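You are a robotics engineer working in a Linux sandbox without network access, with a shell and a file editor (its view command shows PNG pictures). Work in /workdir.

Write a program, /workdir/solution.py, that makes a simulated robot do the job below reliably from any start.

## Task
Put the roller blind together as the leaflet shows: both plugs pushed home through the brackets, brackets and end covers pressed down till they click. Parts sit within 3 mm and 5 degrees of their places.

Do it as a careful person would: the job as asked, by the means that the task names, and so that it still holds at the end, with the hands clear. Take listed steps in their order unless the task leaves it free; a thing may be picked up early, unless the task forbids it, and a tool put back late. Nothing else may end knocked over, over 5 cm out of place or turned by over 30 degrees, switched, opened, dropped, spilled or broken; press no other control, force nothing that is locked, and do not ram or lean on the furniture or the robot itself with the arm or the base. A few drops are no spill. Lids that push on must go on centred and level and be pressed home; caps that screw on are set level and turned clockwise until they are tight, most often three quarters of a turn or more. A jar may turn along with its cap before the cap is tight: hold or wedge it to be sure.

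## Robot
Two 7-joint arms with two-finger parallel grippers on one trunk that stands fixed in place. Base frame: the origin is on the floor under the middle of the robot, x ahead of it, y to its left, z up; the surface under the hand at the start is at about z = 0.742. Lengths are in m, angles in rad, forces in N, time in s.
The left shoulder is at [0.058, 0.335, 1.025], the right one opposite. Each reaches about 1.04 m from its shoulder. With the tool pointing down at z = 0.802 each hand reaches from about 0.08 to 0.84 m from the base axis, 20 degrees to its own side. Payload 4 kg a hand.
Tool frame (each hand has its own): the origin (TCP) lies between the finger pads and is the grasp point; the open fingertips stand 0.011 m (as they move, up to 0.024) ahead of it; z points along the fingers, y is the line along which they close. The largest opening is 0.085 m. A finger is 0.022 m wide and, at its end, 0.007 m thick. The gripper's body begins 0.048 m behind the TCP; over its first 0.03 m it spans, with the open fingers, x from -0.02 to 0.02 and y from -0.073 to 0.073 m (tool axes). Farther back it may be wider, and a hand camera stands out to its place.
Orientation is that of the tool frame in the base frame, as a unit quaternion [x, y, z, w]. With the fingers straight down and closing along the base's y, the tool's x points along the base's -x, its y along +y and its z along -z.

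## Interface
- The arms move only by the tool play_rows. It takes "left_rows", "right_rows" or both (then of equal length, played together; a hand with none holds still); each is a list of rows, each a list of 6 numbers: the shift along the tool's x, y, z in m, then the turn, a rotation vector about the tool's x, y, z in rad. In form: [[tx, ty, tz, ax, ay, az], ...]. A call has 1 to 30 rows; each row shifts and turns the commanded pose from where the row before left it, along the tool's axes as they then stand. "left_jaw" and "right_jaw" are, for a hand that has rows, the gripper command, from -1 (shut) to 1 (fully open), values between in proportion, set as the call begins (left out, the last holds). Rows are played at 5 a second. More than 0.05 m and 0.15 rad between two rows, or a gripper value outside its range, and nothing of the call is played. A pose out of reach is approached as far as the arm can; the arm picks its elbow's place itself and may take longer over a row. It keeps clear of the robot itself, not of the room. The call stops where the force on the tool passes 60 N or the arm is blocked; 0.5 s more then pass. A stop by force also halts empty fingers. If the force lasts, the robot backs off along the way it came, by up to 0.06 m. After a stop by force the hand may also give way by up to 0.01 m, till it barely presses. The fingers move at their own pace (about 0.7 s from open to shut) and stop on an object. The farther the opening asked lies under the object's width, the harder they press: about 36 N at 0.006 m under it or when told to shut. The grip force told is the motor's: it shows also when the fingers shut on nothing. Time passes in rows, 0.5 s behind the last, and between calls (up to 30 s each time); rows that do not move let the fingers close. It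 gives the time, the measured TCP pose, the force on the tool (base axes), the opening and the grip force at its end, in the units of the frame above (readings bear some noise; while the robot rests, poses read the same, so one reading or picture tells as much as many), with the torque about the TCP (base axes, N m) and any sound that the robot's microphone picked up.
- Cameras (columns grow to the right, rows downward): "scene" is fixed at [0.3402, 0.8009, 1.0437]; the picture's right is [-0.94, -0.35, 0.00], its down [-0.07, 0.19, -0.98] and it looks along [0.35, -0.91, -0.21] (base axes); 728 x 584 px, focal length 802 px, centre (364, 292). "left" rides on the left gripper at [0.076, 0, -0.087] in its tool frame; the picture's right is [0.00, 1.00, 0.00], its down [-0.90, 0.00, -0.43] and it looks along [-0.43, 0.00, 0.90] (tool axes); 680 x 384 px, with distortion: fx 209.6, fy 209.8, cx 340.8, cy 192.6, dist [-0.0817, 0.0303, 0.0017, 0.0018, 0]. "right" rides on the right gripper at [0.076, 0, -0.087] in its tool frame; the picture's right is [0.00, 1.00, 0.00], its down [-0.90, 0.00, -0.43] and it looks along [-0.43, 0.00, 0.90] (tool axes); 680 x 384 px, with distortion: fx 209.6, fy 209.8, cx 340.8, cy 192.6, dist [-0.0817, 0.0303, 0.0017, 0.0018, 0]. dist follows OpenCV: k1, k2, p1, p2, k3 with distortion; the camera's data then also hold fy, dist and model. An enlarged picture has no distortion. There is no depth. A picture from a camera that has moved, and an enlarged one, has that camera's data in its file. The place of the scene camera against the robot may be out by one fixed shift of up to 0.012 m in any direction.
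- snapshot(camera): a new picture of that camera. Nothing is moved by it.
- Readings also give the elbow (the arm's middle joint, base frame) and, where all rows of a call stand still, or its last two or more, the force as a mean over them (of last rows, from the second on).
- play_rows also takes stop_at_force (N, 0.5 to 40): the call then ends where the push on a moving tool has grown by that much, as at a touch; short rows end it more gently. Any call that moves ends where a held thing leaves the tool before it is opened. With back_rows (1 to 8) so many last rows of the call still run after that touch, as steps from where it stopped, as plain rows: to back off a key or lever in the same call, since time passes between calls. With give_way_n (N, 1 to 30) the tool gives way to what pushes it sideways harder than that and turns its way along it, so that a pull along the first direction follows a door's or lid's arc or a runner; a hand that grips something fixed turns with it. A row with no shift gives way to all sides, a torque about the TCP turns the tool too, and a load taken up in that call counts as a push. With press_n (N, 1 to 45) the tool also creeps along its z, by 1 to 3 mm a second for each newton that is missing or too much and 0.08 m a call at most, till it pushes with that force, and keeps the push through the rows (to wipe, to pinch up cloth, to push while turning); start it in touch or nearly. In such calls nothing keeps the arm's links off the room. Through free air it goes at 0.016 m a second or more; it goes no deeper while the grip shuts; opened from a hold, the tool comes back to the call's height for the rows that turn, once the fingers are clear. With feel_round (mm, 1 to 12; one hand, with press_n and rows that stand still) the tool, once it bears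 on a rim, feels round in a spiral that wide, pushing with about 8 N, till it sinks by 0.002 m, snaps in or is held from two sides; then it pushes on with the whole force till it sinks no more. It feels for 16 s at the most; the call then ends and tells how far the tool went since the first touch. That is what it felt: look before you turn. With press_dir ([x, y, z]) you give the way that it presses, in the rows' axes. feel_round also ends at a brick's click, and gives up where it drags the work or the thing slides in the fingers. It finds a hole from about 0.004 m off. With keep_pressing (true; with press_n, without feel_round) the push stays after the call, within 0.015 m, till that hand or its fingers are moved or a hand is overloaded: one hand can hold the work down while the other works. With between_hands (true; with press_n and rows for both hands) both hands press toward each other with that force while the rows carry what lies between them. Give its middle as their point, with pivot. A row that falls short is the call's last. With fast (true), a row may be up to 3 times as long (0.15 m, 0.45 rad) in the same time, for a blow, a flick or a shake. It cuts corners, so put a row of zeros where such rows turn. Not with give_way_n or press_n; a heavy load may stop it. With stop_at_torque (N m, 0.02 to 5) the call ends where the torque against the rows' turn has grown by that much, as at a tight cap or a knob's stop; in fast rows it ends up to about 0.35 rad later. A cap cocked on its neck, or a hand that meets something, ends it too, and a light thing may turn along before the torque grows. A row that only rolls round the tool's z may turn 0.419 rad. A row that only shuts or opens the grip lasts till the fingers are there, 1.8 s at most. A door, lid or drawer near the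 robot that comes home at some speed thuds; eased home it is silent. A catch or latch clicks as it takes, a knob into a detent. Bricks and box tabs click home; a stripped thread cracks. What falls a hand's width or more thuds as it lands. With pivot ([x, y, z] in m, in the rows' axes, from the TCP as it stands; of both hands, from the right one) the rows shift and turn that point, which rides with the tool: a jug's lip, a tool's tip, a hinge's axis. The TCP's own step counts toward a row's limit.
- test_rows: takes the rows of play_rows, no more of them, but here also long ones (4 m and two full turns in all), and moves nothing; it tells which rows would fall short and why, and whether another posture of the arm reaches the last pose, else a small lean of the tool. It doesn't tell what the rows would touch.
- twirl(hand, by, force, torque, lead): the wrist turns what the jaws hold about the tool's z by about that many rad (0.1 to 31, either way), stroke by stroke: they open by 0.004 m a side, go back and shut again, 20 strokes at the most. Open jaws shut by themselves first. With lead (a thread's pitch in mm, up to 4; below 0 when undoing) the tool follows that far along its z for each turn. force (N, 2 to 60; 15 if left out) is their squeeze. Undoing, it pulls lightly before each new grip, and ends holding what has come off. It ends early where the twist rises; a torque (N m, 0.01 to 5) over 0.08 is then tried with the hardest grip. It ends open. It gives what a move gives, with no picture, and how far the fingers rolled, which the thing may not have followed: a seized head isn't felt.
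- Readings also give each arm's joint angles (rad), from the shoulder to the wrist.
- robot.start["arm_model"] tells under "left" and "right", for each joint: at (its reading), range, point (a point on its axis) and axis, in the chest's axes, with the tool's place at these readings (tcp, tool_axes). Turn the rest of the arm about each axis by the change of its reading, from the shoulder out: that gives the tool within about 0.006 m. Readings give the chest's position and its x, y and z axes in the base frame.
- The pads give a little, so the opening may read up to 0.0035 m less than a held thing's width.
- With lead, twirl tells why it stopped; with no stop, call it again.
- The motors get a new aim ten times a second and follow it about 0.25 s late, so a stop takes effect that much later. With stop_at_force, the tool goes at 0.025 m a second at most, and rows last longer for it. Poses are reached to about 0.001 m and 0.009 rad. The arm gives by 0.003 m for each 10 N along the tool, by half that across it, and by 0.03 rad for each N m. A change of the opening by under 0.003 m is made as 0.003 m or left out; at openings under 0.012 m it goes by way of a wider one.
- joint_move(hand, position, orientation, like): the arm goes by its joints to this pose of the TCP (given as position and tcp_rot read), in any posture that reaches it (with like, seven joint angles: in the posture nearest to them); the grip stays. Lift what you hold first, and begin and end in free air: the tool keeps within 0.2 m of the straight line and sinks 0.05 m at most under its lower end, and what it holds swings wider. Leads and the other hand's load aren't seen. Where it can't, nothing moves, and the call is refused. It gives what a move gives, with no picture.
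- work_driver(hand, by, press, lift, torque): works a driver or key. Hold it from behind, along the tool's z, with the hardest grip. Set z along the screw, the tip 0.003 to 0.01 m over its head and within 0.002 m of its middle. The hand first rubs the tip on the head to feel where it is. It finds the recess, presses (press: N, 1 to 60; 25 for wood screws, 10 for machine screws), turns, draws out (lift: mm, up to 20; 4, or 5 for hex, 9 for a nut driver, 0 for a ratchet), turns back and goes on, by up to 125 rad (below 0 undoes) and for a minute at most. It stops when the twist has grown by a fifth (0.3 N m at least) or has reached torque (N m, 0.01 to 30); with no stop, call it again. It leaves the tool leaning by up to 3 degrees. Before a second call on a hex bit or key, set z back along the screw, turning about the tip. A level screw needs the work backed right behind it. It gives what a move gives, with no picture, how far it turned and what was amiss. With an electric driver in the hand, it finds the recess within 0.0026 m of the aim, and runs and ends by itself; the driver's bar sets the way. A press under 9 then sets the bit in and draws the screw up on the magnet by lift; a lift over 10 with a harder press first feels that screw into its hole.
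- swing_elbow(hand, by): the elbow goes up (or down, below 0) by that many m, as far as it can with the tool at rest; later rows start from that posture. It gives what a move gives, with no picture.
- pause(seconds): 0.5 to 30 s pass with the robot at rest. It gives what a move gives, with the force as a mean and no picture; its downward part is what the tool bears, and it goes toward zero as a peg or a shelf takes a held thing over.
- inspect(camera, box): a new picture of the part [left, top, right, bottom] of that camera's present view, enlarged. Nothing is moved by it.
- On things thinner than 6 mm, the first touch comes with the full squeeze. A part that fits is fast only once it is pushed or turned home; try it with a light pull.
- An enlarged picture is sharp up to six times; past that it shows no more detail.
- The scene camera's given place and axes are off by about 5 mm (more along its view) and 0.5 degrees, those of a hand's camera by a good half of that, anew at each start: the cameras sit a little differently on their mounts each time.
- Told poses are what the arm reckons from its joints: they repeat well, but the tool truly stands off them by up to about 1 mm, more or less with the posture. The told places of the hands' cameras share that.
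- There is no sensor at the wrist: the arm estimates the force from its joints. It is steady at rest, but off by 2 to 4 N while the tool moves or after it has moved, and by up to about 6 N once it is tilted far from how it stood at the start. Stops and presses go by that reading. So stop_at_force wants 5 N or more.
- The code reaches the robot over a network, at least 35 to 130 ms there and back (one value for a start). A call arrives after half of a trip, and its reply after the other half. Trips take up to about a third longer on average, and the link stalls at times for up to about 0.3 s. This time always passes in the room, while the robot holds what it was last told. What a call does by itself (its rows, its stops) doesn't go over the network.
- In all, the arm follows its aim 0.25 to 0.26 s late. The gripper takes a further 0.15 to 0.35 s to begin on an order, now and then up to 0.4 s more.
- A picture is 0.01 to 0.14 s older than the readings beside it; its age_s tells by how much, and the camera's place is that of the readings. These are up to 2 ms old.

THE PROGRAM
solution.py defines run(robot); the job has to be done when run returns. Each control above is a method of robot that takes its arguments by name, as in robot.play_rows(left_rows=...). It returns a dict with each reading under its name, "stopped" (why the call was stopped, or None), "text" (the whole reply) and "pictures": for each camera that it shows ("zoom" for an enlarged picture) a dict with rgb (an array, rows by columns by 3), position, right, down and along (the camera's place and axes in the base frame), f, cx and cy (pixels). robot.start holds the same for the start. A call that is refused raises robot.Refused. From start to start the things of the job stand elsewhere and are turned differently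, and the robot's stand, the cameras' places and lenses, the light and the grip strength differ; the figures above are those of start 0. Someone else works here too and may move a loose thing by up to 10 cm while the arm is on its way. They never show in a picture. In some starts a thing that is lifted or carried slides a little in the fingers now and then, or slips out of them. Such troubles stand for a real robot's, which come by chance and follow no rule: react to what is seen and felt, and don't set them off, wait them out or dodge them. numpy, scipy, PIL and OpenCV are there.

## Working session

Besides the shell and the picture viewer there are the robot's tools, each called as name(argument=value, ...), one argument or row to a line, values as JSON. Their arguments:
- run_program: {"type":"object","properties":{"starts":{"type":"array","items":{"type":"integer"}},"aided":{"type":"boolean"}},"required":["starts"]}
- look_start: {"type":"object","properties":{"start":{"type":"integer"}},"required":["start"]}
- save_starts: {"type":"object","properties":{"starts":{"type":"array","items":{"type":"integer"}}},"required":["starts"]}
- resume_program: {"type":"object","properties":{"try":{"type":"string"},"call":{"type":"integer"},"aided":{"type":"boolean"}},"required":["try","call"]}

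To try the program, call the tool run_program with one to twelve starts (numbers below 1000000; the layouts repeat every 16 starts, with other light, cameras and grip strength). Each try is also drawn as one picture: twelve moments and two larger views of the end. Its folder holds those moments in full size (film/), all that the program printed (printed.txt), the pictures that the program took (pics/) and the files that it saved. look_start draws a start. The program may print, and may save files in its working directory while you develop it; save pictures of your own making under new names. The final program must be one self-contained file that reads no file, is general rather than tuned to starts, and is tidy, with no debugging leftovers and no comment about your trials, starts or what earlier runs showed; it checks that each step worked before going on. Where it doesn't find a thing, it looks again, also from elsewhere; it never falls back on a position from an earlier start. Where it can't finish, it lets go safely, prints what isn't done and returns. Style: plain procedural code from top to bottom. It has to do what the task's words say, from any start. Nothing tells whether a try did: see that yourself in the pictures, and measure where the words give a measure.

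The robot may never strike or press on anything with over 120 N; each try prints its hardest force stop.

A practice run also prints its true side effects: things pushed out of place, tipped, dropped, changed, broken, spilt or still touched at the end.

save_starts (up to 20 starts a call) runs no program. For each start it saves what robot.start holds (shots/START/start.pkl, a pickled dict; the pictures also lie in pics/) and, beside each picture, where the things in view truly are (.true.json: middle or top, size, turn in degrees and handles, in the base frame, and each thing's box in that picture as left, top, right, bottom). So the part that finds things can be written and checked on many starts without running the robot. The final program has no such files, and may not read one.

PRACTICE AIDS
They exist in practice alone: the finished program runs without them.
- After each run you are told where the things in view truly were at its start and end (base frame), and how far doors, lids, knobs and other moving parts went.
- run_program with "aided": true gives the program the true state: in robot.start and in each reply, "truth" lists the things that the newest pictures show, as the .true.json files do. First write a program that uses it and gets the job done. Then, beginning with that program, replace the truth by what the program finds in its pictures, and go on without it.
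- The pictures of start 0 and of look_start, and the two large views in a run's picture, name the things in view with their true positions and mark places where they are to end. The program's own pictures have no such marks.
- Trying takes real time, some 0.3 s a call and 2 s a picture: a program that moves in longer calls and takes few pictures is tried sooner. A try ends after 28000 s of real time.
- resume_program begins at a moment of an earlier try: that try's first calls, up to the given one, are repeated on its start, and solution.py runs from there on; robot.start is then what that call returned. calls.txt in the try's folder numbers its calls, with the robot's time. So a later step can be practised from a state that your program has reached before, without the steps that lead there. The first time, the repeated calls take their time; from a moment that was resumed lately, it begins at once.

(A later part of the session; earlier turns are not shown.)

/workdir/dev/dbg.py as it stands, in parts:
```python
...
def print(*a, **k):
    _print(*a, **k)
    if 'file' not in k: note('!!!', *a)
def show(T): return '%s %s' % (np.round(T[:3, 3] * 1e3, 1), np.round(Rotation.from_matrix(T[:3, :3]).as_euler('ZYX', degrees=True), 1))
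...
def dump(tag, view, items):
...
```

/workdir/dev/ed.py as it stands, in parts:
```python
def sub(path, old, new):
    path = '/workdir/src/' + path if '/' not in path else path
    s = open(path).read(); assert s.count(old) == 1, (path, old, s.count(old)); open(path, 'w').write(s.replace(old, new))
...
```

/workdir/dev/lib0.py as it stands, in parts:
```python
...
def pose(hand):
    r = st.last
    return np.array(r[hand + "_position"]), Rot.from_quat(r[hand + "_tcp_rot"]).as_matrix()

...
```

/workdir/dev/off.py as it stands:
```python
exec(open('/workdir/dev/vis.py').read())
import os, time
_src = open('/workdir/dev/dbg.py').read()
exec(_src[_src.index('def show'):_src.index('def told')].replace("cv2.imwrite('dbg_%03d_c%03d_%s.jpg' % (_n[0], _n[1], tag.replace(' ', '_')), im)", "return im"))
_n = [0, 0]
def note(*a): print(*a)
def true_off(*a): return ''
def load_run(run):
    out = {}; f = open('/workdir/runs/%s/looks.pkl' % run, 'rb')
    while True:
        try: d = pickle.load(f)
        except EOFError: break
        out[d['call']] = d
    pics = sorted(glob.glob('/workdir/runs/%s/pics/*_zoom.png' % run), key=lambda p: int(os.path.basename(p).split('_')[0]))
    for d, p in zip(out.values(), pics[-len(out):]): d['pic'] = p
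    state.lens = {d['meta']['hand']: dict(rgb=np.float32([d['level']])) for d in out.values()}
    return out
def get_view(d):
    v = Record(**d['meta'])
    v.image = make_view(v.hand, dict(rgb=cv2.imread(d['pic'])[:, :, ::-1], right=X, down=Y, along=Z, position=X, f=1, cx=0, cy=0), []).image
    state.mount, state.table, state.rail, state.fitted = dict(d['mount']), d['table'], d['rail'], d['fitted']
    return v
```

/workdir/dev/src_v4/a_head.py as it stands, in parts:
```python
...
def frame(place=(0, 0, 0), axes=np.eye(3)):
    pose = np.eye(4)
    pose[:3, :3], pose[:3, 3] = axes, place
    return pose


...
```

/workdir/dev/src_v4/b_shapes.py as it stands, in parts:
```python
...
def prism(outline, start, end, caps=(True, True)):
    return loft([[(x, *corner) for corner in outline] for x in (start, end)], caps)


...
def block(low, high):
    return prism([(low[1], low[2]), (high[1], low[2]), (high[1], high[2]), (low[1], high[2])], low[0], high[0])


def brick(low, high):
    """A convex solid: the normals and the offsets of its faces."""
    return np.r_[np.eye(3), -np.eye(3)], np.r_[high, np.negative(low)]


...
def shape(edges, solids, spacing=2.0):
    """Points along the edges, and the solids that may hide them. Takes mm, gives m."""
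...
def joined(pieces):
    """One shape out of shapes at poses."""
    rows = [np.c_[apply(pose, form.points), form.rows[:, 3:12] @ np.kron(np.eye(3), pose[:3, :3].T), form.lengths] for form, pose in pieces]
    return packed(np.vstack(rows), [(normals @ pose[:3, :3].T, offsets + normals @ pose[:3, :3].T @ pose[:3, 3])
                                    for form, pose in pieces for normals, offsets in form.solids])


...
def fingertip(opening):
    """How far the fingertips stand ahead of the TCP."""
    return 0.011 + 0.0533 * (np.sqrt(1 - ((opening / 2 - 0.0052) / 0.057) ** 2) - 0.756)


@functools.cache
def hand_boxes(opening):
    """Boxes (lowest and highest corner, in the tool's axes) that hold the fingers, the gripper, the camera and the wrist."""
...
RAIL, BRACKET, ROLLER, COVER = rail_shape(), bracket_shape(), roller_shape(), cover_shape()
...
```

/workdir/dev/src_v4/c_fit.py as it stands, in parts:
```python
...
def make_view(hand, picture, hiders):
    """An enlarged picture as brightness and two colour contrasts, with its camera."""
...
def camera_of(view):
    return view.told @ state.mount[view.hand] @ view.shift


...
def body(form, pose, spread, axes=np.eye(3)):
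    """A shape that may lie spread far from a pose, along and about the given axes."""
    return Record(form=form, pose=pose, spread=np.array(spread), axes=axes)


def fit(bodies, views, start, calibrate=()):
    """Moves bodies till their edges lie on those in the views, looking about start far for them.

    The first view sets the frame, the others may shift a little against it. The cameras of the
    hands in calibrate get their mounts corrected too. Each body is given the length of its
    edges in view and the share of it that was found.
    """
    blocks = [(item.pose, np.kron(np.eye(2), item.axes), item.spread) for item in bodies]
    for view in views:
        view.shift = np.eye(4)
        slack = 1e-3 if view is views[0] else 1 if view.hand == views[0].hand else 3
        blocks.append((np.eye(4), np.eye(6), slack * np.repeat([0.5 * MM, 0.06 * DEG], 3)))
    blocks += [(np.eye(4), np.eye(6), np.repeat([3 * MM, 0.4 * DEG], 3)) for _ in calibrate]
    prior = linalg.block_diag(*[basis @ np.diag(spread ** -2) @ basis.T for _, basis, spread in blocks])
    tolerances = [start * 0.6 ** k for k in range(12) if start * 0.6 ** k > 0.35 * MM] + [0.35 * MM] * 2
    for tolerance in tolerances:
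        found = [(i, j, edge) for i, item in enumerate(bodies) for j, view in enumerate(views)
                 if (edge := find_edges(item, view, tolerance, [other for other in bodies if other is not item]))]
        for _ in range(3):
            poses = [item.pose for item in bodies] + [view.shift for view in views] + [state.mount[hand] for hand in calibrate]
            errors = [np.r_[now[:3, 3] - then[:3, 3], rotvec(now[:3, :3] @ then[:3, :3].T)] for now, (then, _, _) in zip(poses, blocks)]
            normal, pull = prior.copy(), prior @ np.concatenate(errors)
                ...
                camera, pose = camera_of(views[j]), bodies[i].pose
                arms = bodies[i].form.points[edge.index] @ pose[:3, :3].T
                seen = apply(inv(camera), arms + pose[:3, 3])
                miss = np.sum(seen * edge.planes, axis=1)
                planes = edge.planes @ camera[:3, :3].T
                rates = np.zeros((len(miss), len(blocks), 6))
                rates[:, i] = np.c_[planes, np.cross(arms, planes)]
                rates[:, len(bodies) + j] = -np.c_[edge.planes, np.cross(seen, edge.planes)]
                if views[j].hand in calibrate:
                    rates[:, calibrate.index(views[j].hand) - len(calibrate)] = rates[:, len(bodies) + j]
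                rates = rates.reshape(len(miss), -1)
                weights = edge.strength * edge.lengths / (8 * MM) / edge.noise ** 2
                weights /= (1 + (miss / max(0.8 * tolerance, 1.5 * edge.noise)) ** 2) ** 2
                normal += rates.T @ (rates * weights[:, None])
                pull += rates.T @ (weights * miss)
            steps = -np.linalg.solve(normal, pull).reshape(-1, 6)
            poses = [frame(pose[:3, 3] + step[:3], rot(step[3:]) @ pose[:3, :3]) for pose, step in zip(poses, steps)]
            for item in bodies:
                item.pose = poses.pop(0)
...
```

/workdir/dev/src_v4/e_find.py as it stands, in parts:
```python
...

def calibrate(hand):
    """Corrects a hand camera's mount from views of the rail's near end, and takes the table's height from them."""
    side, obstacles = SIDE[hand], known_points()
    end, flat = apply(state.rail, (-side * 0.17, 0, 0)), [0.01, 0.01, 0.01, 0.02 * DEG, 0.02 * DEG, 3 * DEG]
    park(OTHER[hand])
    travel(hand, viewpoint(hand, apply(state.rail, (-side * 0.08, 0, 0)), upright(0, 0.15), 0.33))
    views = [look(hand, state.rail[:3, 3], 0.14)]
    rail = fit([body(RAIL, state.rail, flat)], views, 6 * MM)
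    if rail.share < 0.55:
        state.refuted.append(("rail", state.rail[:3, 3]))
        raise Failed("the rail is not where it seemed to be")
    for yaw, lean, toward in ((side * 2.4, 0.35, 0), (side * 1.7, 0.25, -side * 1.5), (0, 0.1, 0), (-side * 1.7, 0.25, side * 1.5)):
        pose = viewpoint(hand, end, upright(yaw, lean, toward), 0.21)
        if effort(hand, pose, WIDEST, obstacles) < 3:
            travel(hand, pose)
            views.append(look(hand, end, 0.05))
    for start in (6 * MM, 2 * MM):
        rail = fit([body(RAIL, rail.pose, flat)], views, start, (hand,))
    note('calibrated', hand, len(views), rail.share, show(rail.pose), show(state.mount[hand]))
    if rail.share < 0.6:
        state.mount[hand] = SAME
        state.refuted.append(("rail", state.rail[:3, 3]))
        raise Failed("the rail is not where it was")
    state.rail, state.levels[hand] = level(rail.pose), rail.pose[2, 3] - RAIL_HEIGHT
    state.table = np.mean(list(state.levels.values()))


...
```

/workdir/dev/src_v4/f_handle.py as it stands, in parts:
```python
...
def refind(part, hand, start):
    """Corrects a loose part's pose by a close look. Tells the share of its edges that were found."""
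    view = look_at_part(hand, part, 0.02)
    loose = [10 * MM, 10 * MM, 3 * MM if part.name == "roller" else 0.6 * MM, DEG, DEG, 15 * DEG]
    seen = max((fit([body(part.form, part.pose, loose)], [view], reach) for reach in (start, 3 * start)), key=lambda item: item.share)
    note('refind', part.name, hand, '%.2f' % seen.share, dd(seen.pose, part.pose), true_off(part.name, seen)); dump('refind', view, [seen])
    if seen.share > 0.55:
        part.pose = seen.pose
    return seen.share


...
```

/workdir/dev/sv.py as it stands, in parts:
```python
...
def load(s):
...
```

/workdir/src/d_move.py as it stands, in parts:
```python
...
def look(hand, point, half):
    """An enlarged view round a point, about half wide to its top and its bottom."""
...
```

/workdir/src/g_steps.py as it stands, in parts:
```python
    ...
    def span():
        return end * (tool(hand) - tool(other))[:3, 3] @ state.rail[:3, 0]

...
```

run_program(
  starts=[0,4,7,5,21],
  aided=true,
)

```text
start 0: the program ran to its end; ended at 0 s after 2 calls; force stops 0; side effects: none; picture: runs/034_start0/film.png
truly, at the start (base frame, m): blind rail middle [0.646, 0.036, 0.751], turned -90.0 degrees; blind roller middle [0.504, 0.071, 0.77], turned -98.0 degrees; spring plug middle [0.691, 0.341, 0.759], turned -157.0 degrees; idle plug middle [0.654, -0.238, 0.759], turned -104.0 degrees; blind bracket middle [0.746, 0.218, 0.773], turned -84.0 degrees; blind bracket middle [0.751, 0.168, 0.773], turned -84.0 degrees; end cover middle [0.737, 0.049, 0.755], turned 159.0 degrees; end cover middle [0.731, -0.165, 0.755], turned 45.0 degrees; plug rest middle [0.529, -0.2, 0.75], turned -93.0 degrees; plug rest middle [0.561, 0.321, 0.75], turned 87.0 degrees; roller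 rest middle [0.504, 0.071, 0.748], turned -98.0 degrees; backup power module middle [0.505, -0.351, 0.761], turned -93.0 degrees; data module middle [0.595, -0.356, 0.761], turned -93.0 degrees; switch module middle [0.684, -0.362, 0.761], turned -93.0 degrees; bracket rest middle [0.748, 0.193, 0.748], turned -84.0 degrees; network module middle [0.5, -0.431, 0.761], turned -93.0 degrees
truly, at the end (base frame, m): blind rail middle [0.646, 0.036, 0.751], turned -90.0 degrees; blind roller middle [0.504, 0.071, 0.77], turned -98.0 degrees; spring plug middle [0.691, 0.341, 0.759], turned -157.0 degrees; idle plug middle [0.654, -0.238, 0.759], turned -104.0 degrees; blind bracket middle [0.746, 0.218, 0.773], turned -84.0 degrees; blind bracket middle [0.751, 0.168, 0.773], turned -84.0 degrees; end cover middle [0.737, 0.049, 0.755], turned 159.0 degrees; end cover middle [0.731, -0.165, 0.755], turned 45.0 degrees; plug rest middle [0.529, -0.2, 0.75], turned -93.0 degrees; plug rest middle [0.561, 0.321, 0.75], turned 87.0 degrees; roller rest middle [0.504, 0.071, 0.748], turned -98.0 degrees; backup power module middle [0.505, -0.351, 0.761], turned -93.0 degrees; data module middle [0.595, -0.356, 0.761], turned -93.0 degrees; switch module middle [0.684, -0.362, 0.761], turned -93.0 degrees; bracket rest middle [0.748, 0.193, 0.748], turned -84.0 degrees; network module middle [0.5, -0.431, 0.761], turned -93.0 degrees

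start 4: the program ran to its end; ended at 0 s after 2 calls; force stops 0; side effects: none; picture: runs/034_start4/film.png
truly, at the start (base frame, m): blind rail middle [0.528, 0.101, 0.743], turned -90.0 degrees; blind roller middle [0.326, 0.065, 0.756], turned -85.0 degrees; spring plug middle [0.538, 0.362, 0.75], turned 152.0 degrees; idle plug middle [0.403, -0.097, 0.751], turned -8.0 degrees; blind bracket middle [0.64, 0.172, 0.765], turned -89.0 degrees; blind bracket middle [0.641, 0.122, 0.765], turned -89.0 degrees; end cover middle [0.639, 0.028, 0.746], turned 154.0 degrees; end cover middle [0.621, -0.193, 0.746], turned 54.0 degrees; plug rest middle [0.399, 0.356, 0.741], turned 93.0 degrees; roller rest middle [0.392, 0.101, 0.739], turned -87.0 degrees; plug rest middle [0.425, -0.165, 0.741], turned -87.0 degrees; bracket rest middle [0.64, 0.147, 0.74], turned -89.0 degrees; roller blind leaflet middle [0.811, 0.117, 0.866], turned -89.0 degrees; backup power module middle [0.418, -0.318, 0.752], turned -87.0 degrees
truly, at the end (base frame, m): blind rail middle [0.528, 0.101, 0.743], turned -90.0 degrees; blind roller middle [0.326, 0.065, 0.756], turned -85.0 degrees; spring plug middle [0.538, 0.362, 0.75], turned 152.0 degrees; idle plug middle [0.403, -0.097, 0.751], turned -8.0 degrees; blind bracket middle [0.64, 0.172, 0.765], turned -89.0 degrees; blind bracket middle [0.641, 0.122, 0.765], turned -89.0 degrees; end cover middle [0.639, 0.028, 0.746], turned 154.0 degrees; end cover middle [0.621, -0.193, 0.746], turned 54.0 degrees; plug rest middle [0.399, 0.356, 0.741], turned 93.0 degrees; roller rest middle [0.392, 0.101, 0.739], turned -87.0 degrees; plug rest middle [0.425, -0.165, 0.741], turned -87.0 degrees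; bracket rest middle [0.64, 0.147, 0.74], turned -89.0 degrees; roller blind leaflet middle [0.811, 0.117, 0.866], turned -89.0 degrees; backup power module middle [0.418, -0.318, 0.752], turned -87.0 degrees

start 7: the program ran to its end; ended at 0 s after 2 calls; force stops 0; side effects: none; picture: runs/034_start7/film.png
truly, at the start (base frame, m): blind rail middle [0.57, 0.103, 0.754], turned -95.0 degrees; blind roller middle [0.436, 0.114, 0.773], turned -96.0 degrees; spring plug middle [0.554, 0.362, 0.762], turned -135.0 degrees; idle plug middle [0.356, -0.021, 0.762], turned 83.0 degrees; blind bracket middle [0.73, 0.141, 0.776], turned -116.0 degrees; blind bracket middle [0.708, 0.096, 0.776], turned -116.0 degrees; end cover middle [0.727, -0.049, 0.757], turned -125.0 degrees; end cover middle [0.575, -0.175, 0.757], turned 176.0 degrees; plug rest middle [0.449, 0.381, 0.753], turned 110.0 degrees; plug rest middle [0.448, -0.155, 0.753], turned -95.0 degrees; roller rest middle [0.436, 0.114, 0.75], turned -96.0 degrees; backup power module middle [0.419, -0.306, 0.763], turned -95.0 degrees; data module middle [0.509, -0.314, 0.763], turned -95.0 degrees; bracket rest middle [0.719, 0.119, 0.751], turned -116.0 degrees
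truly, at the end (base frame, m): blind rail middle [0.57, 0.103, 0.754], turned -95.0 degrees; blind roller middle [0.436, 0.114, 0.773], turned -96.0 degrees; spring plug middle [0.554, 0.362, 0.762], turned -135.0 degrees; idle plug middle [0.356, -0.021, 0.762], turned 83.0 degrees; blind bracket middle [0.73, 0.141, 0.776], turned -116.0 degrees; blind bracket middle [0.708, 0.096, 0.776], turned -116.0 degrees; end cover middle [0.727, -0.049, 0.757], turned -125.0 degrees; end cover middle [0.575, -0.175, 0.757], turned 176.0 degrees; plug rest middle [0.449, 0.381, 0.753], turned 110.0 degrees; plug rest middle [0.448, -0.155, 0.753], turned -95.0 degrees; roller rest middle [0.436, 0.114, 0.75], turned -96.0 degrees; backup power module middle [0.419, -0.306, 0.763], turned -95.0 degrees; data module middle [0.509, -0.314, 0.763], turned -95.0 degrees; bracket rest middle [0.719, 0.119, 0.751], turned -116.0 degrees

start 5: the program ran to its end; ended at 0 s after 2 calls; force stops 0; side effects: none; picture: runs/034_start5/film.png
truly, at the start (base frame, m): blind rail middle [0.547, 0.1, 0.752], turned -103.0 degrees; blind roller middle [0.416, 0.09, 0.771], turned -104.0 degrees; spring plug middle [0.537, 0.363, 0.76], turned -75.0 degrees; idle plug middle [0.638, -0.155, 0.76], turned -55.0 degrees; blind bracket middle [0.714, 0.211, 0.774], turned -119.0 degrees; blind bracket middle [0.69, 0.167, 0.774], turned -119.0 degrees; end cover middle [0.69, 0.072, 0.768], turned -103.0 degrees; end cover middle [0.648, 0.001, 0.755], turned 114.0 degrees; plug rest middle [0.472, 0.375, 0.751], turned 85.0 degrees; plug rest middle [0.43, -0.145, 0.751], turned -95.0 degrees; roller rest middle [0.416, 0.09, 0.748], turned -104.0 degrees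; bracket rest middle [0.702, 0.189, 0.749], turned -119.0 degrees; backup power module middle [0.403, -0.296, 0.761], turned -95.0 degrees; data module middle [0.493, -0.303, 0.761], turned -95.0 degrees; switch module middle [0.582, -0.31, 0.761], turned -95.0 degrees; network module middle [0.397, -0.375, 0.761], turned -95.0 degrees
truly, at the end (base frame, m): blind rail middle [0.547, 0.1, 0.752], turned -103.0 degrees; blind roller middle [0.416, 0.09, 0.771], turned -104.0 degrees; spring plug middle [0.537, 0.363, 0.76], turned -75.0 degrees; idle plug middle [0.638, -0.155, 0.76], turned -55.0 degrees; blind bracket middle [0.714, 0.211, 0.774], turned -119.0 degrees; blind bracket middle [0.69, 0.167, 0.774], turned -119.0 degrees; end cover middle [0.69, 0.072, 0.768], turned -103.0 degrees; end cover middle [0.648, 0.001, 0.755], turned 114.0 degrees; plug rest middle [0.472, 0.375, 0.751], turned 85.0 degrees; plug rest middle [0.43, -0.145, 0.751], turned -95.0 degrees; roller rest middle [0.416, 0.09, 0.748], turned -104.0 degrees; bracket rest middle [0.702, 0.189, 0.749], turned -119.0 degrees; backup power module middle [0.403, -0.296, 0.761], turned -95.0 degrees; data module middle [0.493, -0.303, 0.761], turned -95.0 degrees; switch module middle [0.582, -0.31, 0.761], turned -95.0 degrees; network module middle [0.397, -0.375, 0.761], turned -95.0 degrees

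start 21: the program ran to its end; ended at 0 s after 2 calls; force stops 0; side effects: none; picture: runs/034_start21/film.png
truly, at the start (base frame, m): blind rail middle [0.547, 0.1, 0.752], turned -103.0 degrees; blind roller middle [0.416, 0.09, 0.771], turned -104.0 degrees; spring plug middle [0.537, 0.363, 0.76], turned -75.0 degrees; idle plug middle [0.638, -0.155, 0.76], turned -55.0 degrees; blind bracket middle [0.714, 0.211, 0.774], turned -119.0 degrees; blind bracket middle [0.69, 0.167, 0.774], turned -119.0 degrees; end cover middle [0.69, 0.072, 0.768], turned -103.0 degrees; end cover middle [0.648, 0.001, 0.755], turned 114.0 degrees; plug rest middle [0.472, 0.375, 0.751], turned 85.0 degrees; roller rest middle [0.416, 0.09, 0.748], turned -104.0 degrees; plug rest middle [0.43, -0.145, 0.751], turned -95.0 degrees; bracket rest middle [0.702, 0.189, 0.749], turned -119.0 degrees; backup power module middle [0.403, -0.296, 0.761], turned -95.0 degrees; data module middle [0.493, -0.303, 0.761], turned -95.0 degrees
truly, at the end (base frame, m): blind rail middle [0.547, 0.1, 0.752], turned -103.0 degrees; blind roller middle [0.416, 0.09, 0.771], turned -104.0 degrees; spring plug middle [0.537, 0.363, 0.76], turned -75.0 degrees; idle plug middle [0.638, -0.155, 0.76], turned -55.0 degrees; blind bracket middle [0.714, 0.211, 0.774], turned -119.0 degrees; blind bracket middle [0.69, 0.167, 0.774], turned -119.0 degrees; end cover middle [0.69, 0.072, 0.768], turned -103.0 degrees; end cover middle [0.648, 0.001, 0.755], turned 114.0 degrees; plug rest middle [0.472, 0.375, 0.751], turned 85.0 degrees; roller rest middle [0.416, 0.09, 0.748], turned -104.0 degrees; plug rest middle [0.43, -0.145, 0.751], turned -95.0 degrees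; bracket rest middle [0.702, 0.189, 0.749], turned -119.0 degrees; backup power module middle [0.403, -0.296, 0.761], turned -95.0 degrees; data module middle [0.493, -0.303, 0.761], turned -95.0 degrees
```

```bash
cd /workdir; mkdir -p keep/fing; for s in 0 4 7 5 21; do cp runs/034_start$s/f.pkl keep/fing/$s.pkl; done; cat > /tmp/t.py <<'E'
exec(open('/workdir/dev/off.py').read())
def fingers(opening):
    boxes = hand_boxes(opening)[[0, 6]] / MM
    return shape([e for b in boxes for e in block(*b)], [brick(*b) for b in boxes], 1.5)
ims=[]
for s in (0,4,21):
    d=pickle.load(open('/workdir/keep/fing/%d.pkl'%s,'rb'))
    state.lens={h:dict(rgb=np.float32([d[h]['level']])) for h in HANDS}
    row=[]
    for h in HANDS:
        v=make_view(h,d[h]['pic'],[]); T=frame(d[h]['pos'],Rotation.from_quat(d[h]['rot']).as_matrix())
        row.append(dump('f',v,[body(fingers(d[h]['gap']),T,[1]*6)]))
    ims.append(np.hstack(row))
cv2.imwrite('/tmp/m.jpg',np.vstack(ims))
E
python3 /tmp/t.py
```

```text
(no output)
```

View /tmp/m.jpg

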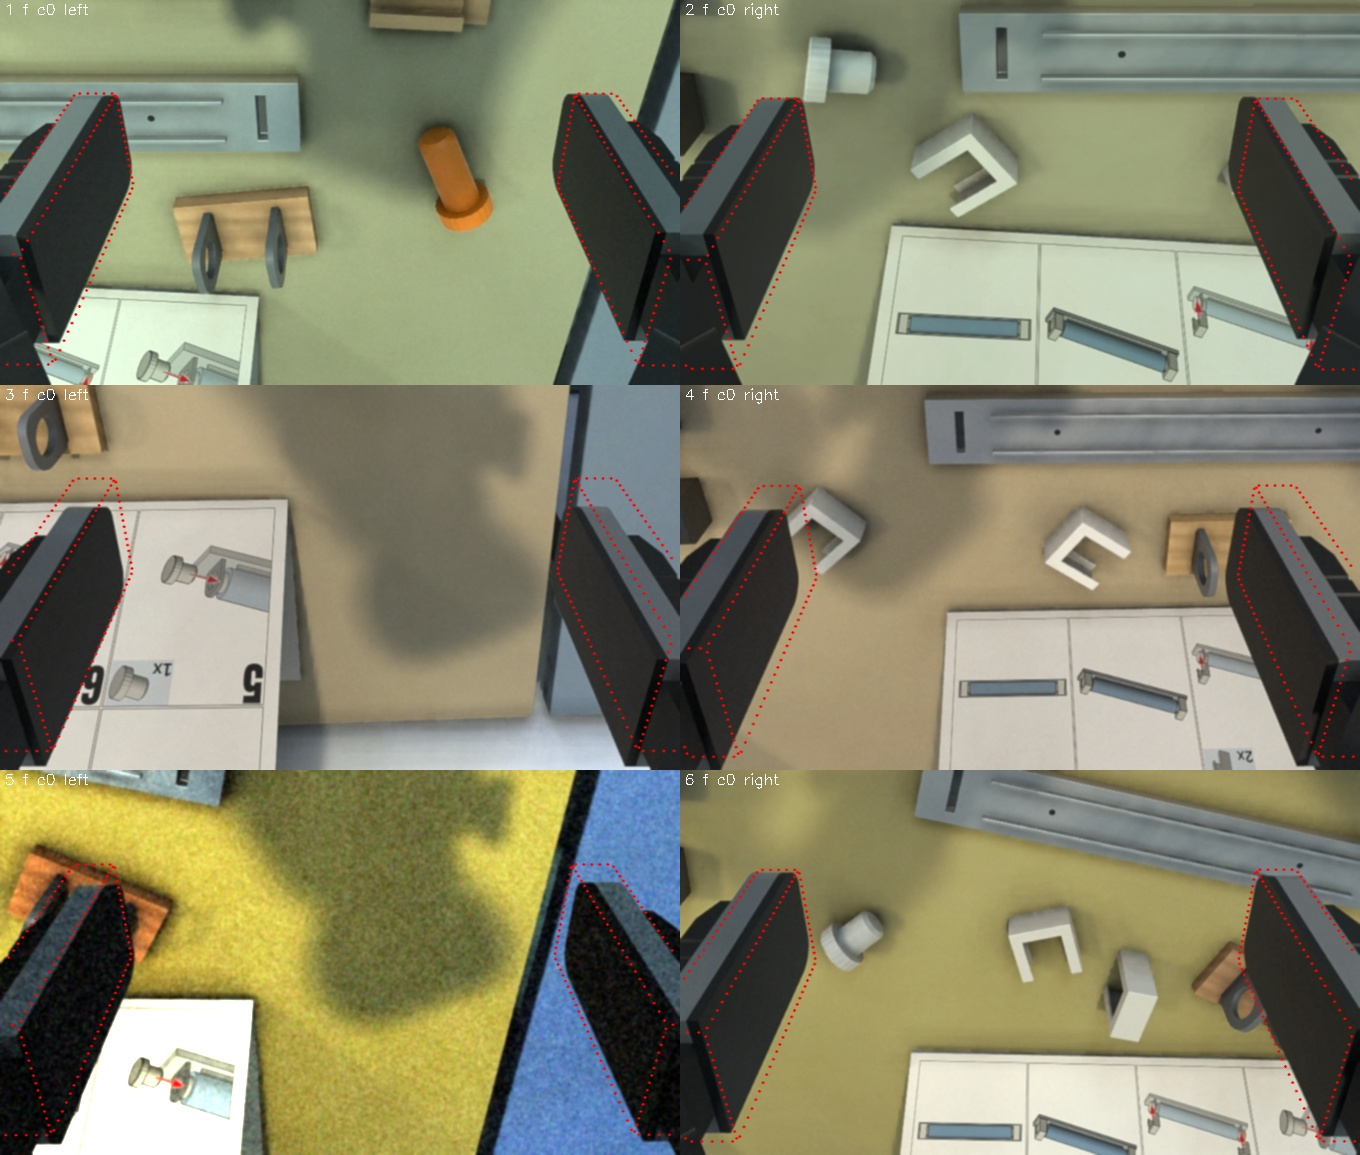

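```bash
cd /workdir; cat > /tmp/t.py <<'E'
exec(open('/workdir/dev/off.py').read())
def fingers(opening):
    boxes = hand_boxes(opening)[[0, 6]] / MM
    return shape([e for b in boxes for e in block(*b)], [brick(*b) for b in boxes], 1.5)
ims=[]
for s in (0,4,7,5):
    d=pickle.load(open('/workdir/keep/fing/%d.pkl'%s,'rb'))
    state.mount=pickle.load(open('/workdir/runs/030_start%d/state_1.pkl'%s,'rb'))['mount']
    state.lens={h:dict(rgb=np.float32([d[h]['level']])) for h in HANDS}
    row=[]
    for h in HANDS:
        v=make_view(h,d[h]['pic'],[]); T=frame(d[h]['pos'],Rotation.from_quat(d[h]['rot']).as_matrix())
        b=body(fingers(d[h]['gap']),T,[.01]*3+[1e-4]*3)
        row.append(dump('f',v,[b]))
        fit([b],[v],3*MM); print(s,h,d[h]['gap'],round(b.share,2),show(inv(T)@b.pose), 'told', show(inv(CAMERA)@inv(T)@v.told), v.f, v.centre)
    ims.append(np.hstack(row))
cv2.imwrite('/tmp/m.jpg',np.vstack(ims[:3]))
E
python3 /tmp/t.py
```

```text
0 left 0.0853 0.58 [-0.3 -0.1  1.4] [-0.  0.  0.] told [-0.   0.8  0.6] [-0.  -0.1  0. ] 622.9 [343.5   8.4]
0 right 0.0853 0.47 [ 1.3 -0.2  0.5] [ 0. -0.  0.] told [-0.5 -0.3 -0.1] [-0.  -0.1 -0. ] 622.9 [343.5   8.4]
4 left 0.0851 0.66 [-1.  -0.1  0.9] [-0.  0.  0.] told [-0.1  0.8  1.1] [ 0. -0.  0.] 622.9 [343.5   8.4]
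4 right 0.0851 0.47 [ 1.6 -0.5 -5.6] [-0.  0.  0.] told [-0.4 -0.6 -0.1] [ 0.1 -0.1  0. ] 622.9 [343.5   8.4]
7 left 0.0851 0.5 [ 0.9 -0.  -1.9] [-0.  0. -0.] told [-0.1  1.   0.6] [0.  0.1 0.1] 622.9 [343.5   8.4]
7 right 0.0851 0.65 [-0.9  0.1 -1.8] [0. 0. 0.] told [-0.7 -0.8 -0. ] [-0.   0.1 -0. ] 622.9 [343.5   8.4]
5 left 0.0852 0.66 [-0.3  0.2 -0.2] [-0.  0.  0.] told [-0.1  0.6  0.4] [-0. -0. -0.] 622.9 [343.5   8.4]
5 right 0.0852 0.67 [ 0.1  0.  -0.7] [ 0.  0. -0.] told [-0.4 -0.8  0.1] [-0. -0.  0.] 622.9 [343.5   8.4]
```

View /tmp/m.jpg

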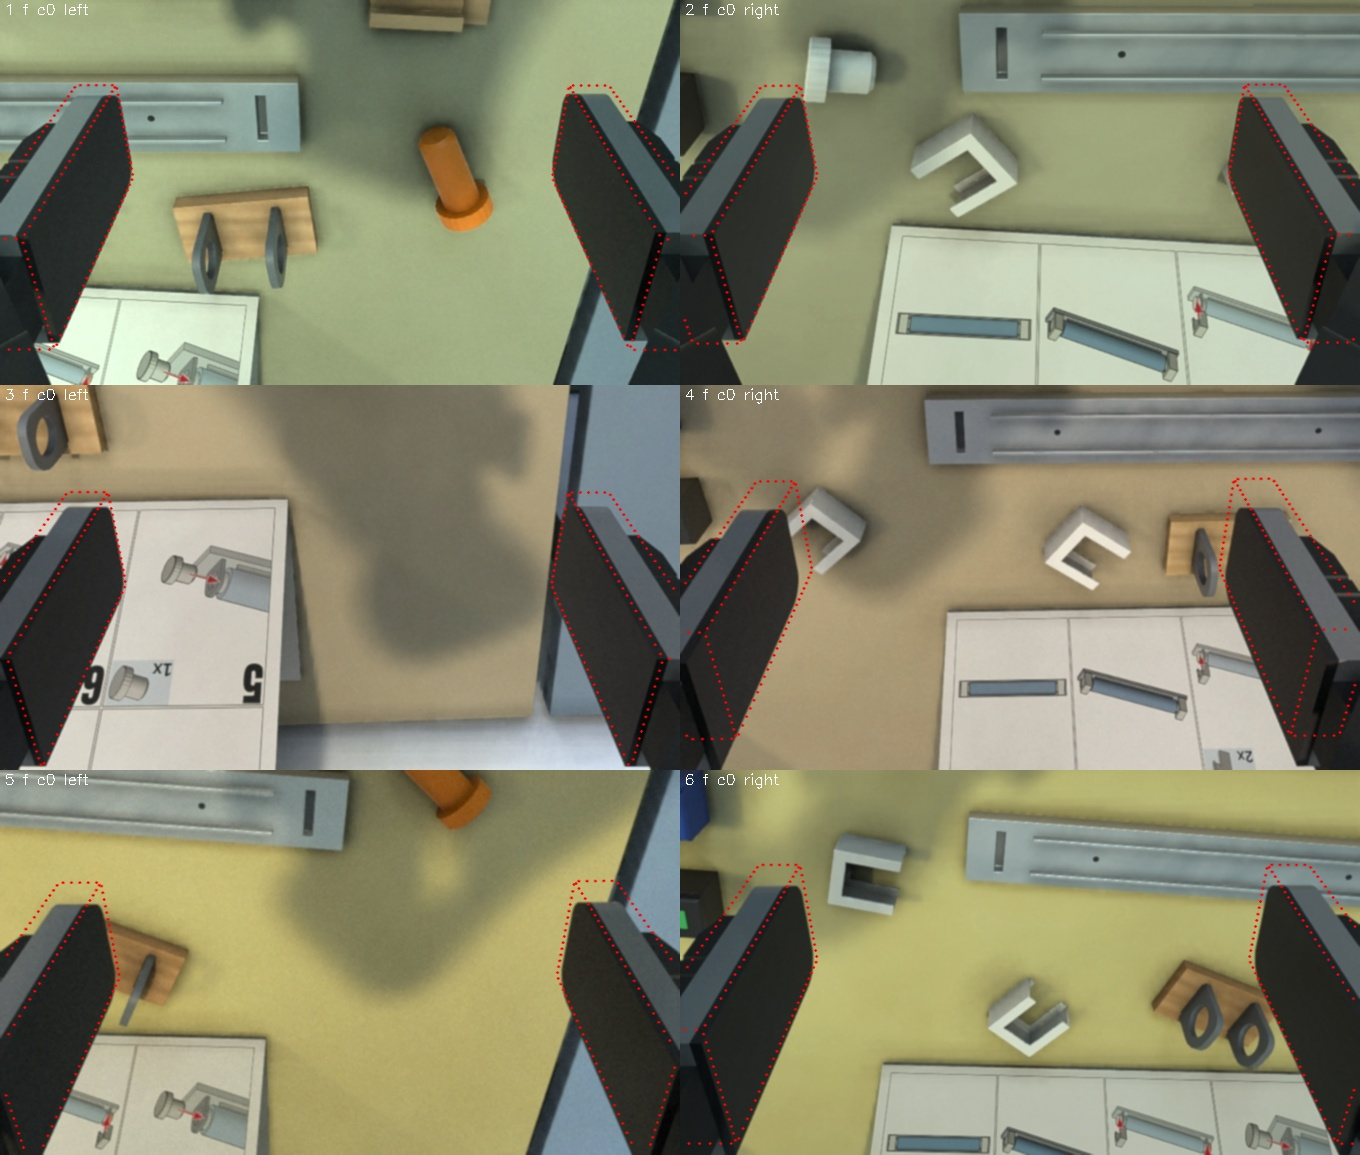

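```bash
cd /workdir; cat > /tmp/t.py <<'E'
exec(open('/workdir/dev/off.py').read())
def fingers(opening, width=11.0, thick=7.5, length=37.5, corner=3.0):
    half, tip = opening / 2 / MM, fingertip(opening) / MM
    side = [(width, tip - length)] + [(width - corner * (1 - np.cos(a)), tip - corner * (1 - np.sin(a))) for a in np.linspace(0, np.pi / 2, 7)]
    spans = (-half - thick, -half), (half, half + thick)
    return shape([edge for span in spans for edge in prism(side + [(-y, z) for y, z in side[::-1]], *span) if max(edge[0][2], edge[1][2]) > tip - length + 1],
                 [brick((span[0], -width, tip - length), (span[1], width, tip - corner)) for span in spans], 1.5)
data=[]
for s in (0,4,7,5):
    d=pickle.load(open('/workdir/keep/fing/%d.pkl'%s,'rb'))
    mount=pickle.load(open('/workdir/runs/030_start%d/state_1.pkl'%s,'rb'))['mount']
    state.lens={h:dict(rgb=np.float32([d[h]['level']])) for h in HANDS}
    for h in HANDS:
        data.append((s,h,mount,make_view(h,d[h]['pic'],[]),frame(d[h]['pos'],Rotation.from_quat(d[h]['rot']).as_matrix()),d[h]['gap']))
Q=frame(axes=rot(np.pi/2*Z))
def ev(show_=False,**k):
    out=[];ims=[]
    for s,h,mount,v,T,g in data:
        state.mount=mount; b=body(fingers(0.0852,**k),T@Q,[.01]*3+[1e-4]*3); fit([b],[v],3*MM); fit([b],[v],1.5*MM); out.append([b.share,*(inv(T)@b.pose)[:3,3]*1e3]); ims.append(dump('f',v,[b]))
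    out=np.array(out); print(k,out[:,0].mean().round(3),out[:,1].round(1),out[:,3].round(1))
    return ims
for c in (1.5,2,3,4): ev(corner=c)
for t in (6.5,7,7.5,8): ev(thick=t)
for w in (10,10.5,11,11.5): ims=ev(width=w)
E
python3 /tmp/t.py
```

```text
{'corner': 1.5} 0.668 [ 1.6 -0.7 -1.1 -0.7 -1.2 -1.  -0.3  0.1] [ 0.6  0.1  0.1 -5.3 -1.7 -1.8 -0.8 -1.2]
{'corner': 2} 0.679 [ 1.7 -0.7 -1.1 -0.7 -1.2 -1.  -0.3  0.1] [ 0.6  0.1  0.1 -5.3 -1.7 -1.8 -1.  -1.2]
{'corner': 3} 0.705 [ 1.7 -0.7 -1.1 -0.7 -1.2 -1.  -0.3  0. ] [ 0.6  0.3  0.3 -5.4 -1.8 -1.9 -1.3 -1.3]
{'corner': 4} 0.767 [-0.3 -0.8 -1.1 -0.7 -1.3 -1.1 -0.3  0. ] [ 0.3 -0.  -0.1 -5.5 -1.9 -2.  -0.9 -1.5]
{'thick': 6.5} 0.855 [-0.3 -0.7 -1.  -0.6 -1.2 -1.  -0.3  0.1] [ 0.3  0.2  0.3 -5.3 -1.8 -1.8 -1.2 -1.3]
{'thick': 7} 0.796 [-0.5 -0.7 -1.1 -0.8 -1.4 -1.1 -0.4 -0. ] [ 0.   0.2  0.3 -5.5 -1.9 -2.  -1.2 -1.3]
{'thick': 7.5} 0.705 [ 1.7 -0.7 -1.1 -0.7 -1.2 -1.  -0.3  0. ] [ 0.6  0.3  0.3 -5.4 -1.8 -1.9 -1.3 -1.3]
{'thick': 8} 0.713 [ 1.7 -0.7 -1.  -0.7 -1.2 -1.  -0.3  0.1] [ 0.5  0.2  0.3 -5.3 -1.8 -1.8 -1.3 -1.3]
{'width': 10} 0.679 [-0.7 -1.  -1.5 -1.  -1.5 -1.4 -0.9 -0.3] [ 0.8  0.4  0.5 -5.  -1.5 -1.6 -0.4 -1. ]
{'width': 10.5} 0.752 [-0.8 -1.2 -1.5 -1.  -1.5 -1.3 -0.8 -0.4] [ 0.6  0.2  0.2 -5.3 -1.8 -1.9 -1.  -1.3]
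{'width': 11} 0.705 [ 1.7 -0.7 -1.1 -0.7 -1.2 -1.  -0.3  0. ] [ 0.6  0.3  0.3 -5.4 -1.8 -1.9 -1.3 -1.3]
{'width': 11.5} 0.621 [1.  0.8 0.2 0.7 0.1 0.2 0.8 1.4] [ 0.6  0.3  0.4 -5.3 -1.7 -1.8 -0.7 -1.2]
```

```bash
cd /workdir; sed -i '/^for c in (1.5/,$d' /tmp/t.py; cat >> /tmp/t.py <<'E'
for t in (6.2,6.5,6.7): ev(thick=t,corner=4)
for c in (3.5,4,4.5,5): ev(thick=6.5,corner=c)
for w in (10.7,11.3,11): ims=ev(thick=6.5,corner=4,width=w)
cv2.imwrite('/tmp/m.jpg',np.hstack(ims[2:4]))
E
python3 /tmp/t.py; for s in 0 4 7 5; do grep -h "calibrated" runs/030_start$s/log.txt | cut -c1-70;  python3 -c "
import pickle
f=open('runs/030_start$s/looks.pkl','rb')
for k in range(8): d=pickle.load(f)
print([t['centre'] for t in d['truth'] if t['name']=='blind rail'])"; done
```

```text
{'thick': 6.2, 'corner': 4} 0.855 [-0.2 -0.5 -0.9 -0.6 -1.1 -1.  -0.2  0.1] [ 0.3  0.2  0.2 -5.5 -1.9 -2.  -0.9 -1.4]
{'thick': 6.5, 'corner': 4} 0.903 [-0.3 -0.7 -1.1 -0.7 -1.2 -1.1 -0.2  0. ] [ 0.3  0.  -0.1 -5.5 -1.9 -2.  -0.8 -1.5]
{'thick': 6.7, 'corner': 4} 0.898 [-0.4 -0.8 -1.2 -0.8 -1.3 -1.1 -0.3 -0. ] [ 0.4 -0.  -0.  -5.4 -1.8 -2.  -0.8 -1.4]
{'thick': 6.5, 'corner': 3.5} 0.881 [-0.3 -0.7 -1.1 -0.7 -1.2 -1.  -0.3  0.1] [ 0.1  0.2  0.2 -5.4 -1.9 -2.  -1.1 -1.4]
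{'thick': 6.5, 'corner': 4} 0.903 [-0.3 -0.7 -1.1 -0.7 -1.2 -1.1 -0.2  0. ] [ 0.3  0.  -0.1 -5.5 -1.9 -2.  -0.8 -1.5]
{'thick': 6.5, 'corner': 4.5} 0.917 [-0.3 -0.7 -1.1 -0.7 -1.2 -1.  -0.2  0.1] [ 0.5  0.1  0.1 -5.3 -1.8 -1.9 -0.6 -1.3]
{'thick': 6.5, 'corner': 5} 0.923 [-0.3 -0.7 -1.1 -0.6 -1.1 -1.  -0.2  0.1] [ 0.7  0.2  0.3 -5.2 -1.6 -1.7 -0.4 -1.2]
{'thick': 6.5, 'corner': 4, 'width': 10.7} 0.892 [-0.2 -0.6 -1.  -0.5 -1.1 -0.9 -0.1  0.2] [ 0.5  0.   0.1 -5.4 -1.8 -1.9 -0.6 -1.4]
{'thick': 6.5, 'corner': 4, 'width': 11.3} 0.791 [-0.6 -1.  -1.1 -1.  -1.5 -1.4 -0.5 -0.2] [ 0.4  0.1  0.5 -5.5 -1.9 -2.  -0.8 -1.5]
{'thick': 6.5, 'corner': 4, 'width': 11} 0.903 [-0.3 -0.7 -1.1 -0.7 -1.2 -1.1 -0.2  0. ] [ 0.3  0.  -0.1 -5.5 -1.9 -2.  -0.8 -1.5]
[29 74s] calibrated left 5 0.93 [647.   34.9 753.6] [-90.1   0.    0. 
[45 112s] calibrated right 5 0.93 [645.9  35.9 753.4] [-90.4  -0.    0
[[0.646, 0.036, 0.751]]
[29 73s] calibrated left 5 0.92 [528.5 100.4 745.3] [-89.6   0.    0. 
[45 125s] calibrated right 5 0.88 [527.3 101.6 750.6] [-89.8  -0.    0
[[0.528, 0.101, 0.743]]
[23 71s] calibrated left 5 0.91 [570.2 102.1 758.2] [-94.8   0.   -0. 
[39 126s] calibrated right 5 0.92 [570.6 101.8 758.9] [-94.9   0.    0
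[[0.57, 0.103, 0.754]]
[29 75s] calibrated left 5 0.92 [547.8  99.7 754.6] [-102.9   -0.     
[46 128s] calibrated right 5 0.89 [546.4 100.2 755.8] [-103.2   -0.   
[[0.547, 0.1, 0.752]]
```

View /tmp/m.jpg

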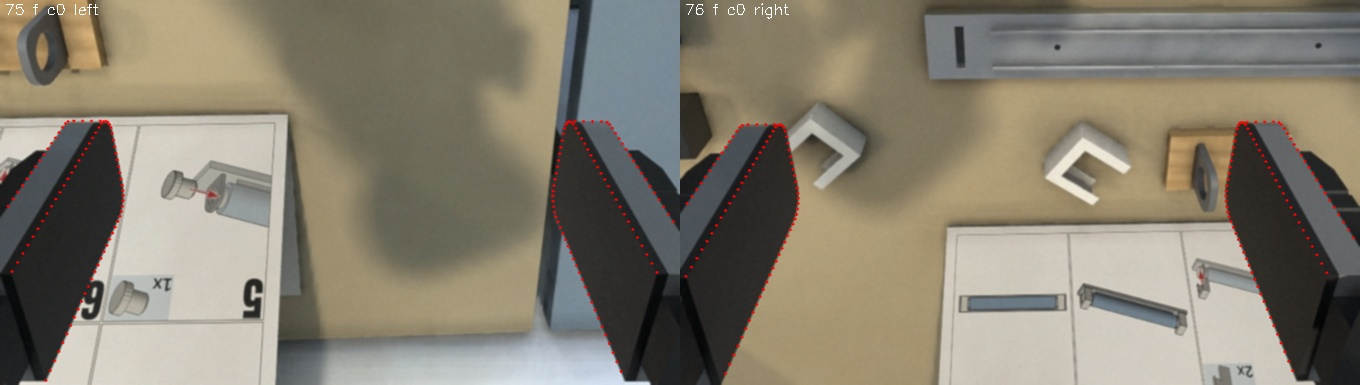

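```bash
cd /workdir; cat > /tmp/e.py <<'E'
exec(open('/workdir/dev/ed.py').read())
sub('b_shapes.py', '''@functools.cache
def hand_boxes''', '''def pads_shape(opening, width=11.0, thick=6.5, length=37.5, corner=5.0):
    """Both finger pads, in the tool's frame."""
    half, tip = opening / 2 / MM, fingertip(opening) / MM
    side = [(width, tip - length)] + [(width - corner * (1 - np.cos(a)), tip - corner * (1 - np.sin(a)))
                                      for a in np.linspace(0, np.pi / 2, 7)]
    spans = (-half - thick, -half), (half, half + thick)
    edges = [edge for span in spans for edge in prism(side + [(-y, z) for y, z in side[::-1]], *span)]
    solids = [brick((low, -width, tip - length), (high, width, tip - corner)) for low, high in spans]
    pads = shape([edge for edge in edges if max(edge[0][2], edge[1][2]) > tip - length + 1], solids, 1.5)
    return joined([(pads, frame(axes=rot(np.pi / 2 * Z)))])


@functools.cache
def hand_boxes''')
sub('c_fit.py', 'def fit(bodies, views, start, calibrate=()):', 'def fit(bodies, views, start, mount_play=0.0):')
sub('c_fit.py', '''The cameras of the
    hands in calibrate get their mounts corrected too. Each body is given the length of its
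    edges in view and the share of it that was found.''', '''With mount_play, the
    mount of the views' camera is corrected too: it may turn, and shift that far as seen at the TCP.
    Each body is given the length of its edges in view and the share of it that was found.''')
sub('c_fit.py', '''    blocks += [(np.eye(4), np.eye(6), np.repeat([3 * MM, 0.4 * DEG], 3)) for _ in calibrate]
''', '''    calibrate = [views[0].hand] if mount_play else []
    about_tcp = np.eye(6)
    about_tcp[3:, :3] = np.cross(np.eye(3), inv(CAMERA)[:3, 3])
    blocks += [(state.mount[hand], about_tcp, np.repeat([mount_play, 0.4 * DEG], 3)) for hand in calibrate]
''')
sub('c_fit.py', '''                if views[j].hand in calibrate:
                    rates[:, calibrate.index(views[j].hand) - len(calibrate)] = rates[:, len(bodies) + j]
''', '''                if calibrate:
                    rates[:, -1] = rates[:, len(bodies) + j]
''')
sub('e_find.py', '''def calibrate(hand):
    """Corrects a hand camera's mount from views of the rail's near end, and takes the table's height from them."""''',
'''def sight_fingers(hand):
    """Shifts a camera's mount so that it sees the hand's own open fingers where they are. Tells whether it found them."""
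    view, form = look(hand, tool(hand)[:3, 3], 0.036), pads_shape(gap(hand))
    view.hiders = []
    guesses = [tool(hand) @ frame((x * MM, 0, z * MM)) for x in (-3, 0, 3) for z in (-4, 0, 4)]
    pads = max((fit([body(form, pose, [0.01] * 3 + [1e-4] * 3)], [view], 3 * MM) for pose in guesses), key=lambda item: item.share)
    note('fingers', hand, pads.share, show(inv(tool(hand)) @ pads.pose)); dump('fingers', view, [pads])
    if pads.share > 0.7:
        state.mount[hand] = state.mount[hand] @ frame((tool(hand) - pads.pose)[:3, 3] @ camera_of(view)[:3, :3])
    return pads.share > 0.7


def calibrate(hand):
    """Corrects a hand camera's mount from views of the fingers and of the rail's near end, and takes the table's height from them."""''')
sub('e_find.py', '''    views = [look(hand, state.rail[:3, 3], 0.14)]
''', '''    sighted, views = sight_fingers(hand), [look(hand, state.rail[:3, 3], 0.14)]
''')
sub('e_find.py', '''            views.append(look(hand, end, 0.05))
''', '''            sighted = sighted or sight_fingers(hand)
            views.append(look(hand, end, 0.05))
''')
sub('e_find.py', "views, start, (hand,))", "views, start, (0.2 if sighted else 3) * MM)")
sub('f_handle.py', '''    seen = max((fit([body(part.form, part.pose, loose)], [view], reach) for reach in (start, 3 * start)), key=lambda item: item.share)
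''', '''    near, far = (fit([body(part.form, part.pose, loose)], [view], reach) for reach in (start, 3 * start))
    seen = far if far.share > near.share + 0.08 else near
''')
E
python3 /tmp/e.py; cat > /tmp/t.py <<'E'
exec(open('/workdir/dev/off.py').read())
p=inv(CAMERA)[:3,3]; B=np.eye(6); B[3:,:3]=np.cross(np.eye(3),p); e=np.array([1,2,3,40,50,60.]); print(B.T@e, e[:3]+np.cross(e[3:],p))
for s in (0,4,7,5,21):
    d=pickle.load(open('/workdir/keep/fing/%d.pkl'%s,'rb'))
    R=load_run('030_start%d'%s) if s!=21 else {}
    state.lens={h:dict(rgb=np.float32([d[h]['level']])) for h in HANDS}
    for i,h in enumerate(HANDS):
        ds=list(R.values())[6+5*i:11+5*i]; views=[get_view(x) for x in ds]
        state.mount={h:SAME}
        tool=lambda h: frame(d[h]['pos'],Rotation.from_quat(d[h]['rot']).as_matrix()); gap=lambda h:d[h]['gap']; look=lambda h,*a: make_view(h,d[h]['pic'],[])
        sight_fingers(h)
        if not ds: continue
        flat=[0.01, 0.01, 0.01, 0.02 * DEG, 0.02 * DEG, 3 * DEG]
        rail=fit([body(RAIL,state.rail,flat)],views[:1],6*MM)
        for st in (6*MM,2*MM): rail=fit([body(RAIL,rail.pose,flat)],views,st,0.2*MM)
        print('   ',s,round(rail.share,2),(rail.pose[:3,3]-[0,0,.003]-[t['centre'] for t in ds[0]['truth'] if t['name']=='blind rail'][0])*1e3, show(state.mount[h]))
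E
python3 /tmp/t.py
```

```text
[ 4.69 -2.45  4.25 40.   50.   60.  ] [ 4.69 -2.45  4.25]
fingers left 0.8779202500827419 [ 0.2 -0.6  2.7] [-0.  0.  0.]
    0 0.93 [ 0.69 -1.07  0.27] [ 0.4  1.6 -2.3] [-0.   0.1  0. ]
fingers right 0.9446200695433954 [-0.2 -1.1  4.2] [-0. -0.  0.]
    0 0.92 [-0.46 -0.15 -0.29] [ 1.3  1.8 -3.7] [ 0.1 -0.1 -0. ]
fingers left 0.8859925634425327 [-3.  -1.4 -1.2] [-0. -0.  0.]
    4 0.92 [ 0.32 -0.5  -0.72] [ 1.6 -2.5 -0.3] [-0.  -0.1  0.3]
fingers right 0.9220853357565224 [-1.9 -2.9 -1.3] [-0. -0.  0.]
    4 0.92 [ 0.12 -0.26 -0.85] [ 2.7 -1.8  0.3] [0.3 0.1 0.2]
fingers left 0.8822334350561827 [-1.9 -0.9 -6.8] [-0. -0.  0.]
    7 0.91 [ 0.52 -0.84 -0.65] [ 0.6 -3.9  5.2] [0.1 0.1 0.3]
fingers right 0.9465805217099413 [ 1.9  1.5 -4.1] [-0. -0.  0.]
    7 0.92 [ 1.32 -1.33  0.02] [-0.9  0.6  4.4] [ 0.2 -0.2  0.2]
fingers left 0.6499593104379053 [ 1.4  2.1 -5.3] [0. 0. 0.]
    5 0.89 [ 7.83 -1.42 -1.59] [-3.6  2.6 -1.3] [-2.5  0.5  1.6]
fingers right 0.8992782609411081 [-2.3 -1.  -1. ] [-0.  0.  0.]
    5 0.89 [0.18 0.02 0.07] [ 1.7 -2.2 -0.2] [ 0.6 -0.2  0.2]
fingers left 0.8871778995749541 [-0.8  1.4 -1.5] [-0.  0.  0.]
fingers right 0.8522886652018037 [ 2.4 -0.3 -1.2] [ 0. -0. -0.]
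```

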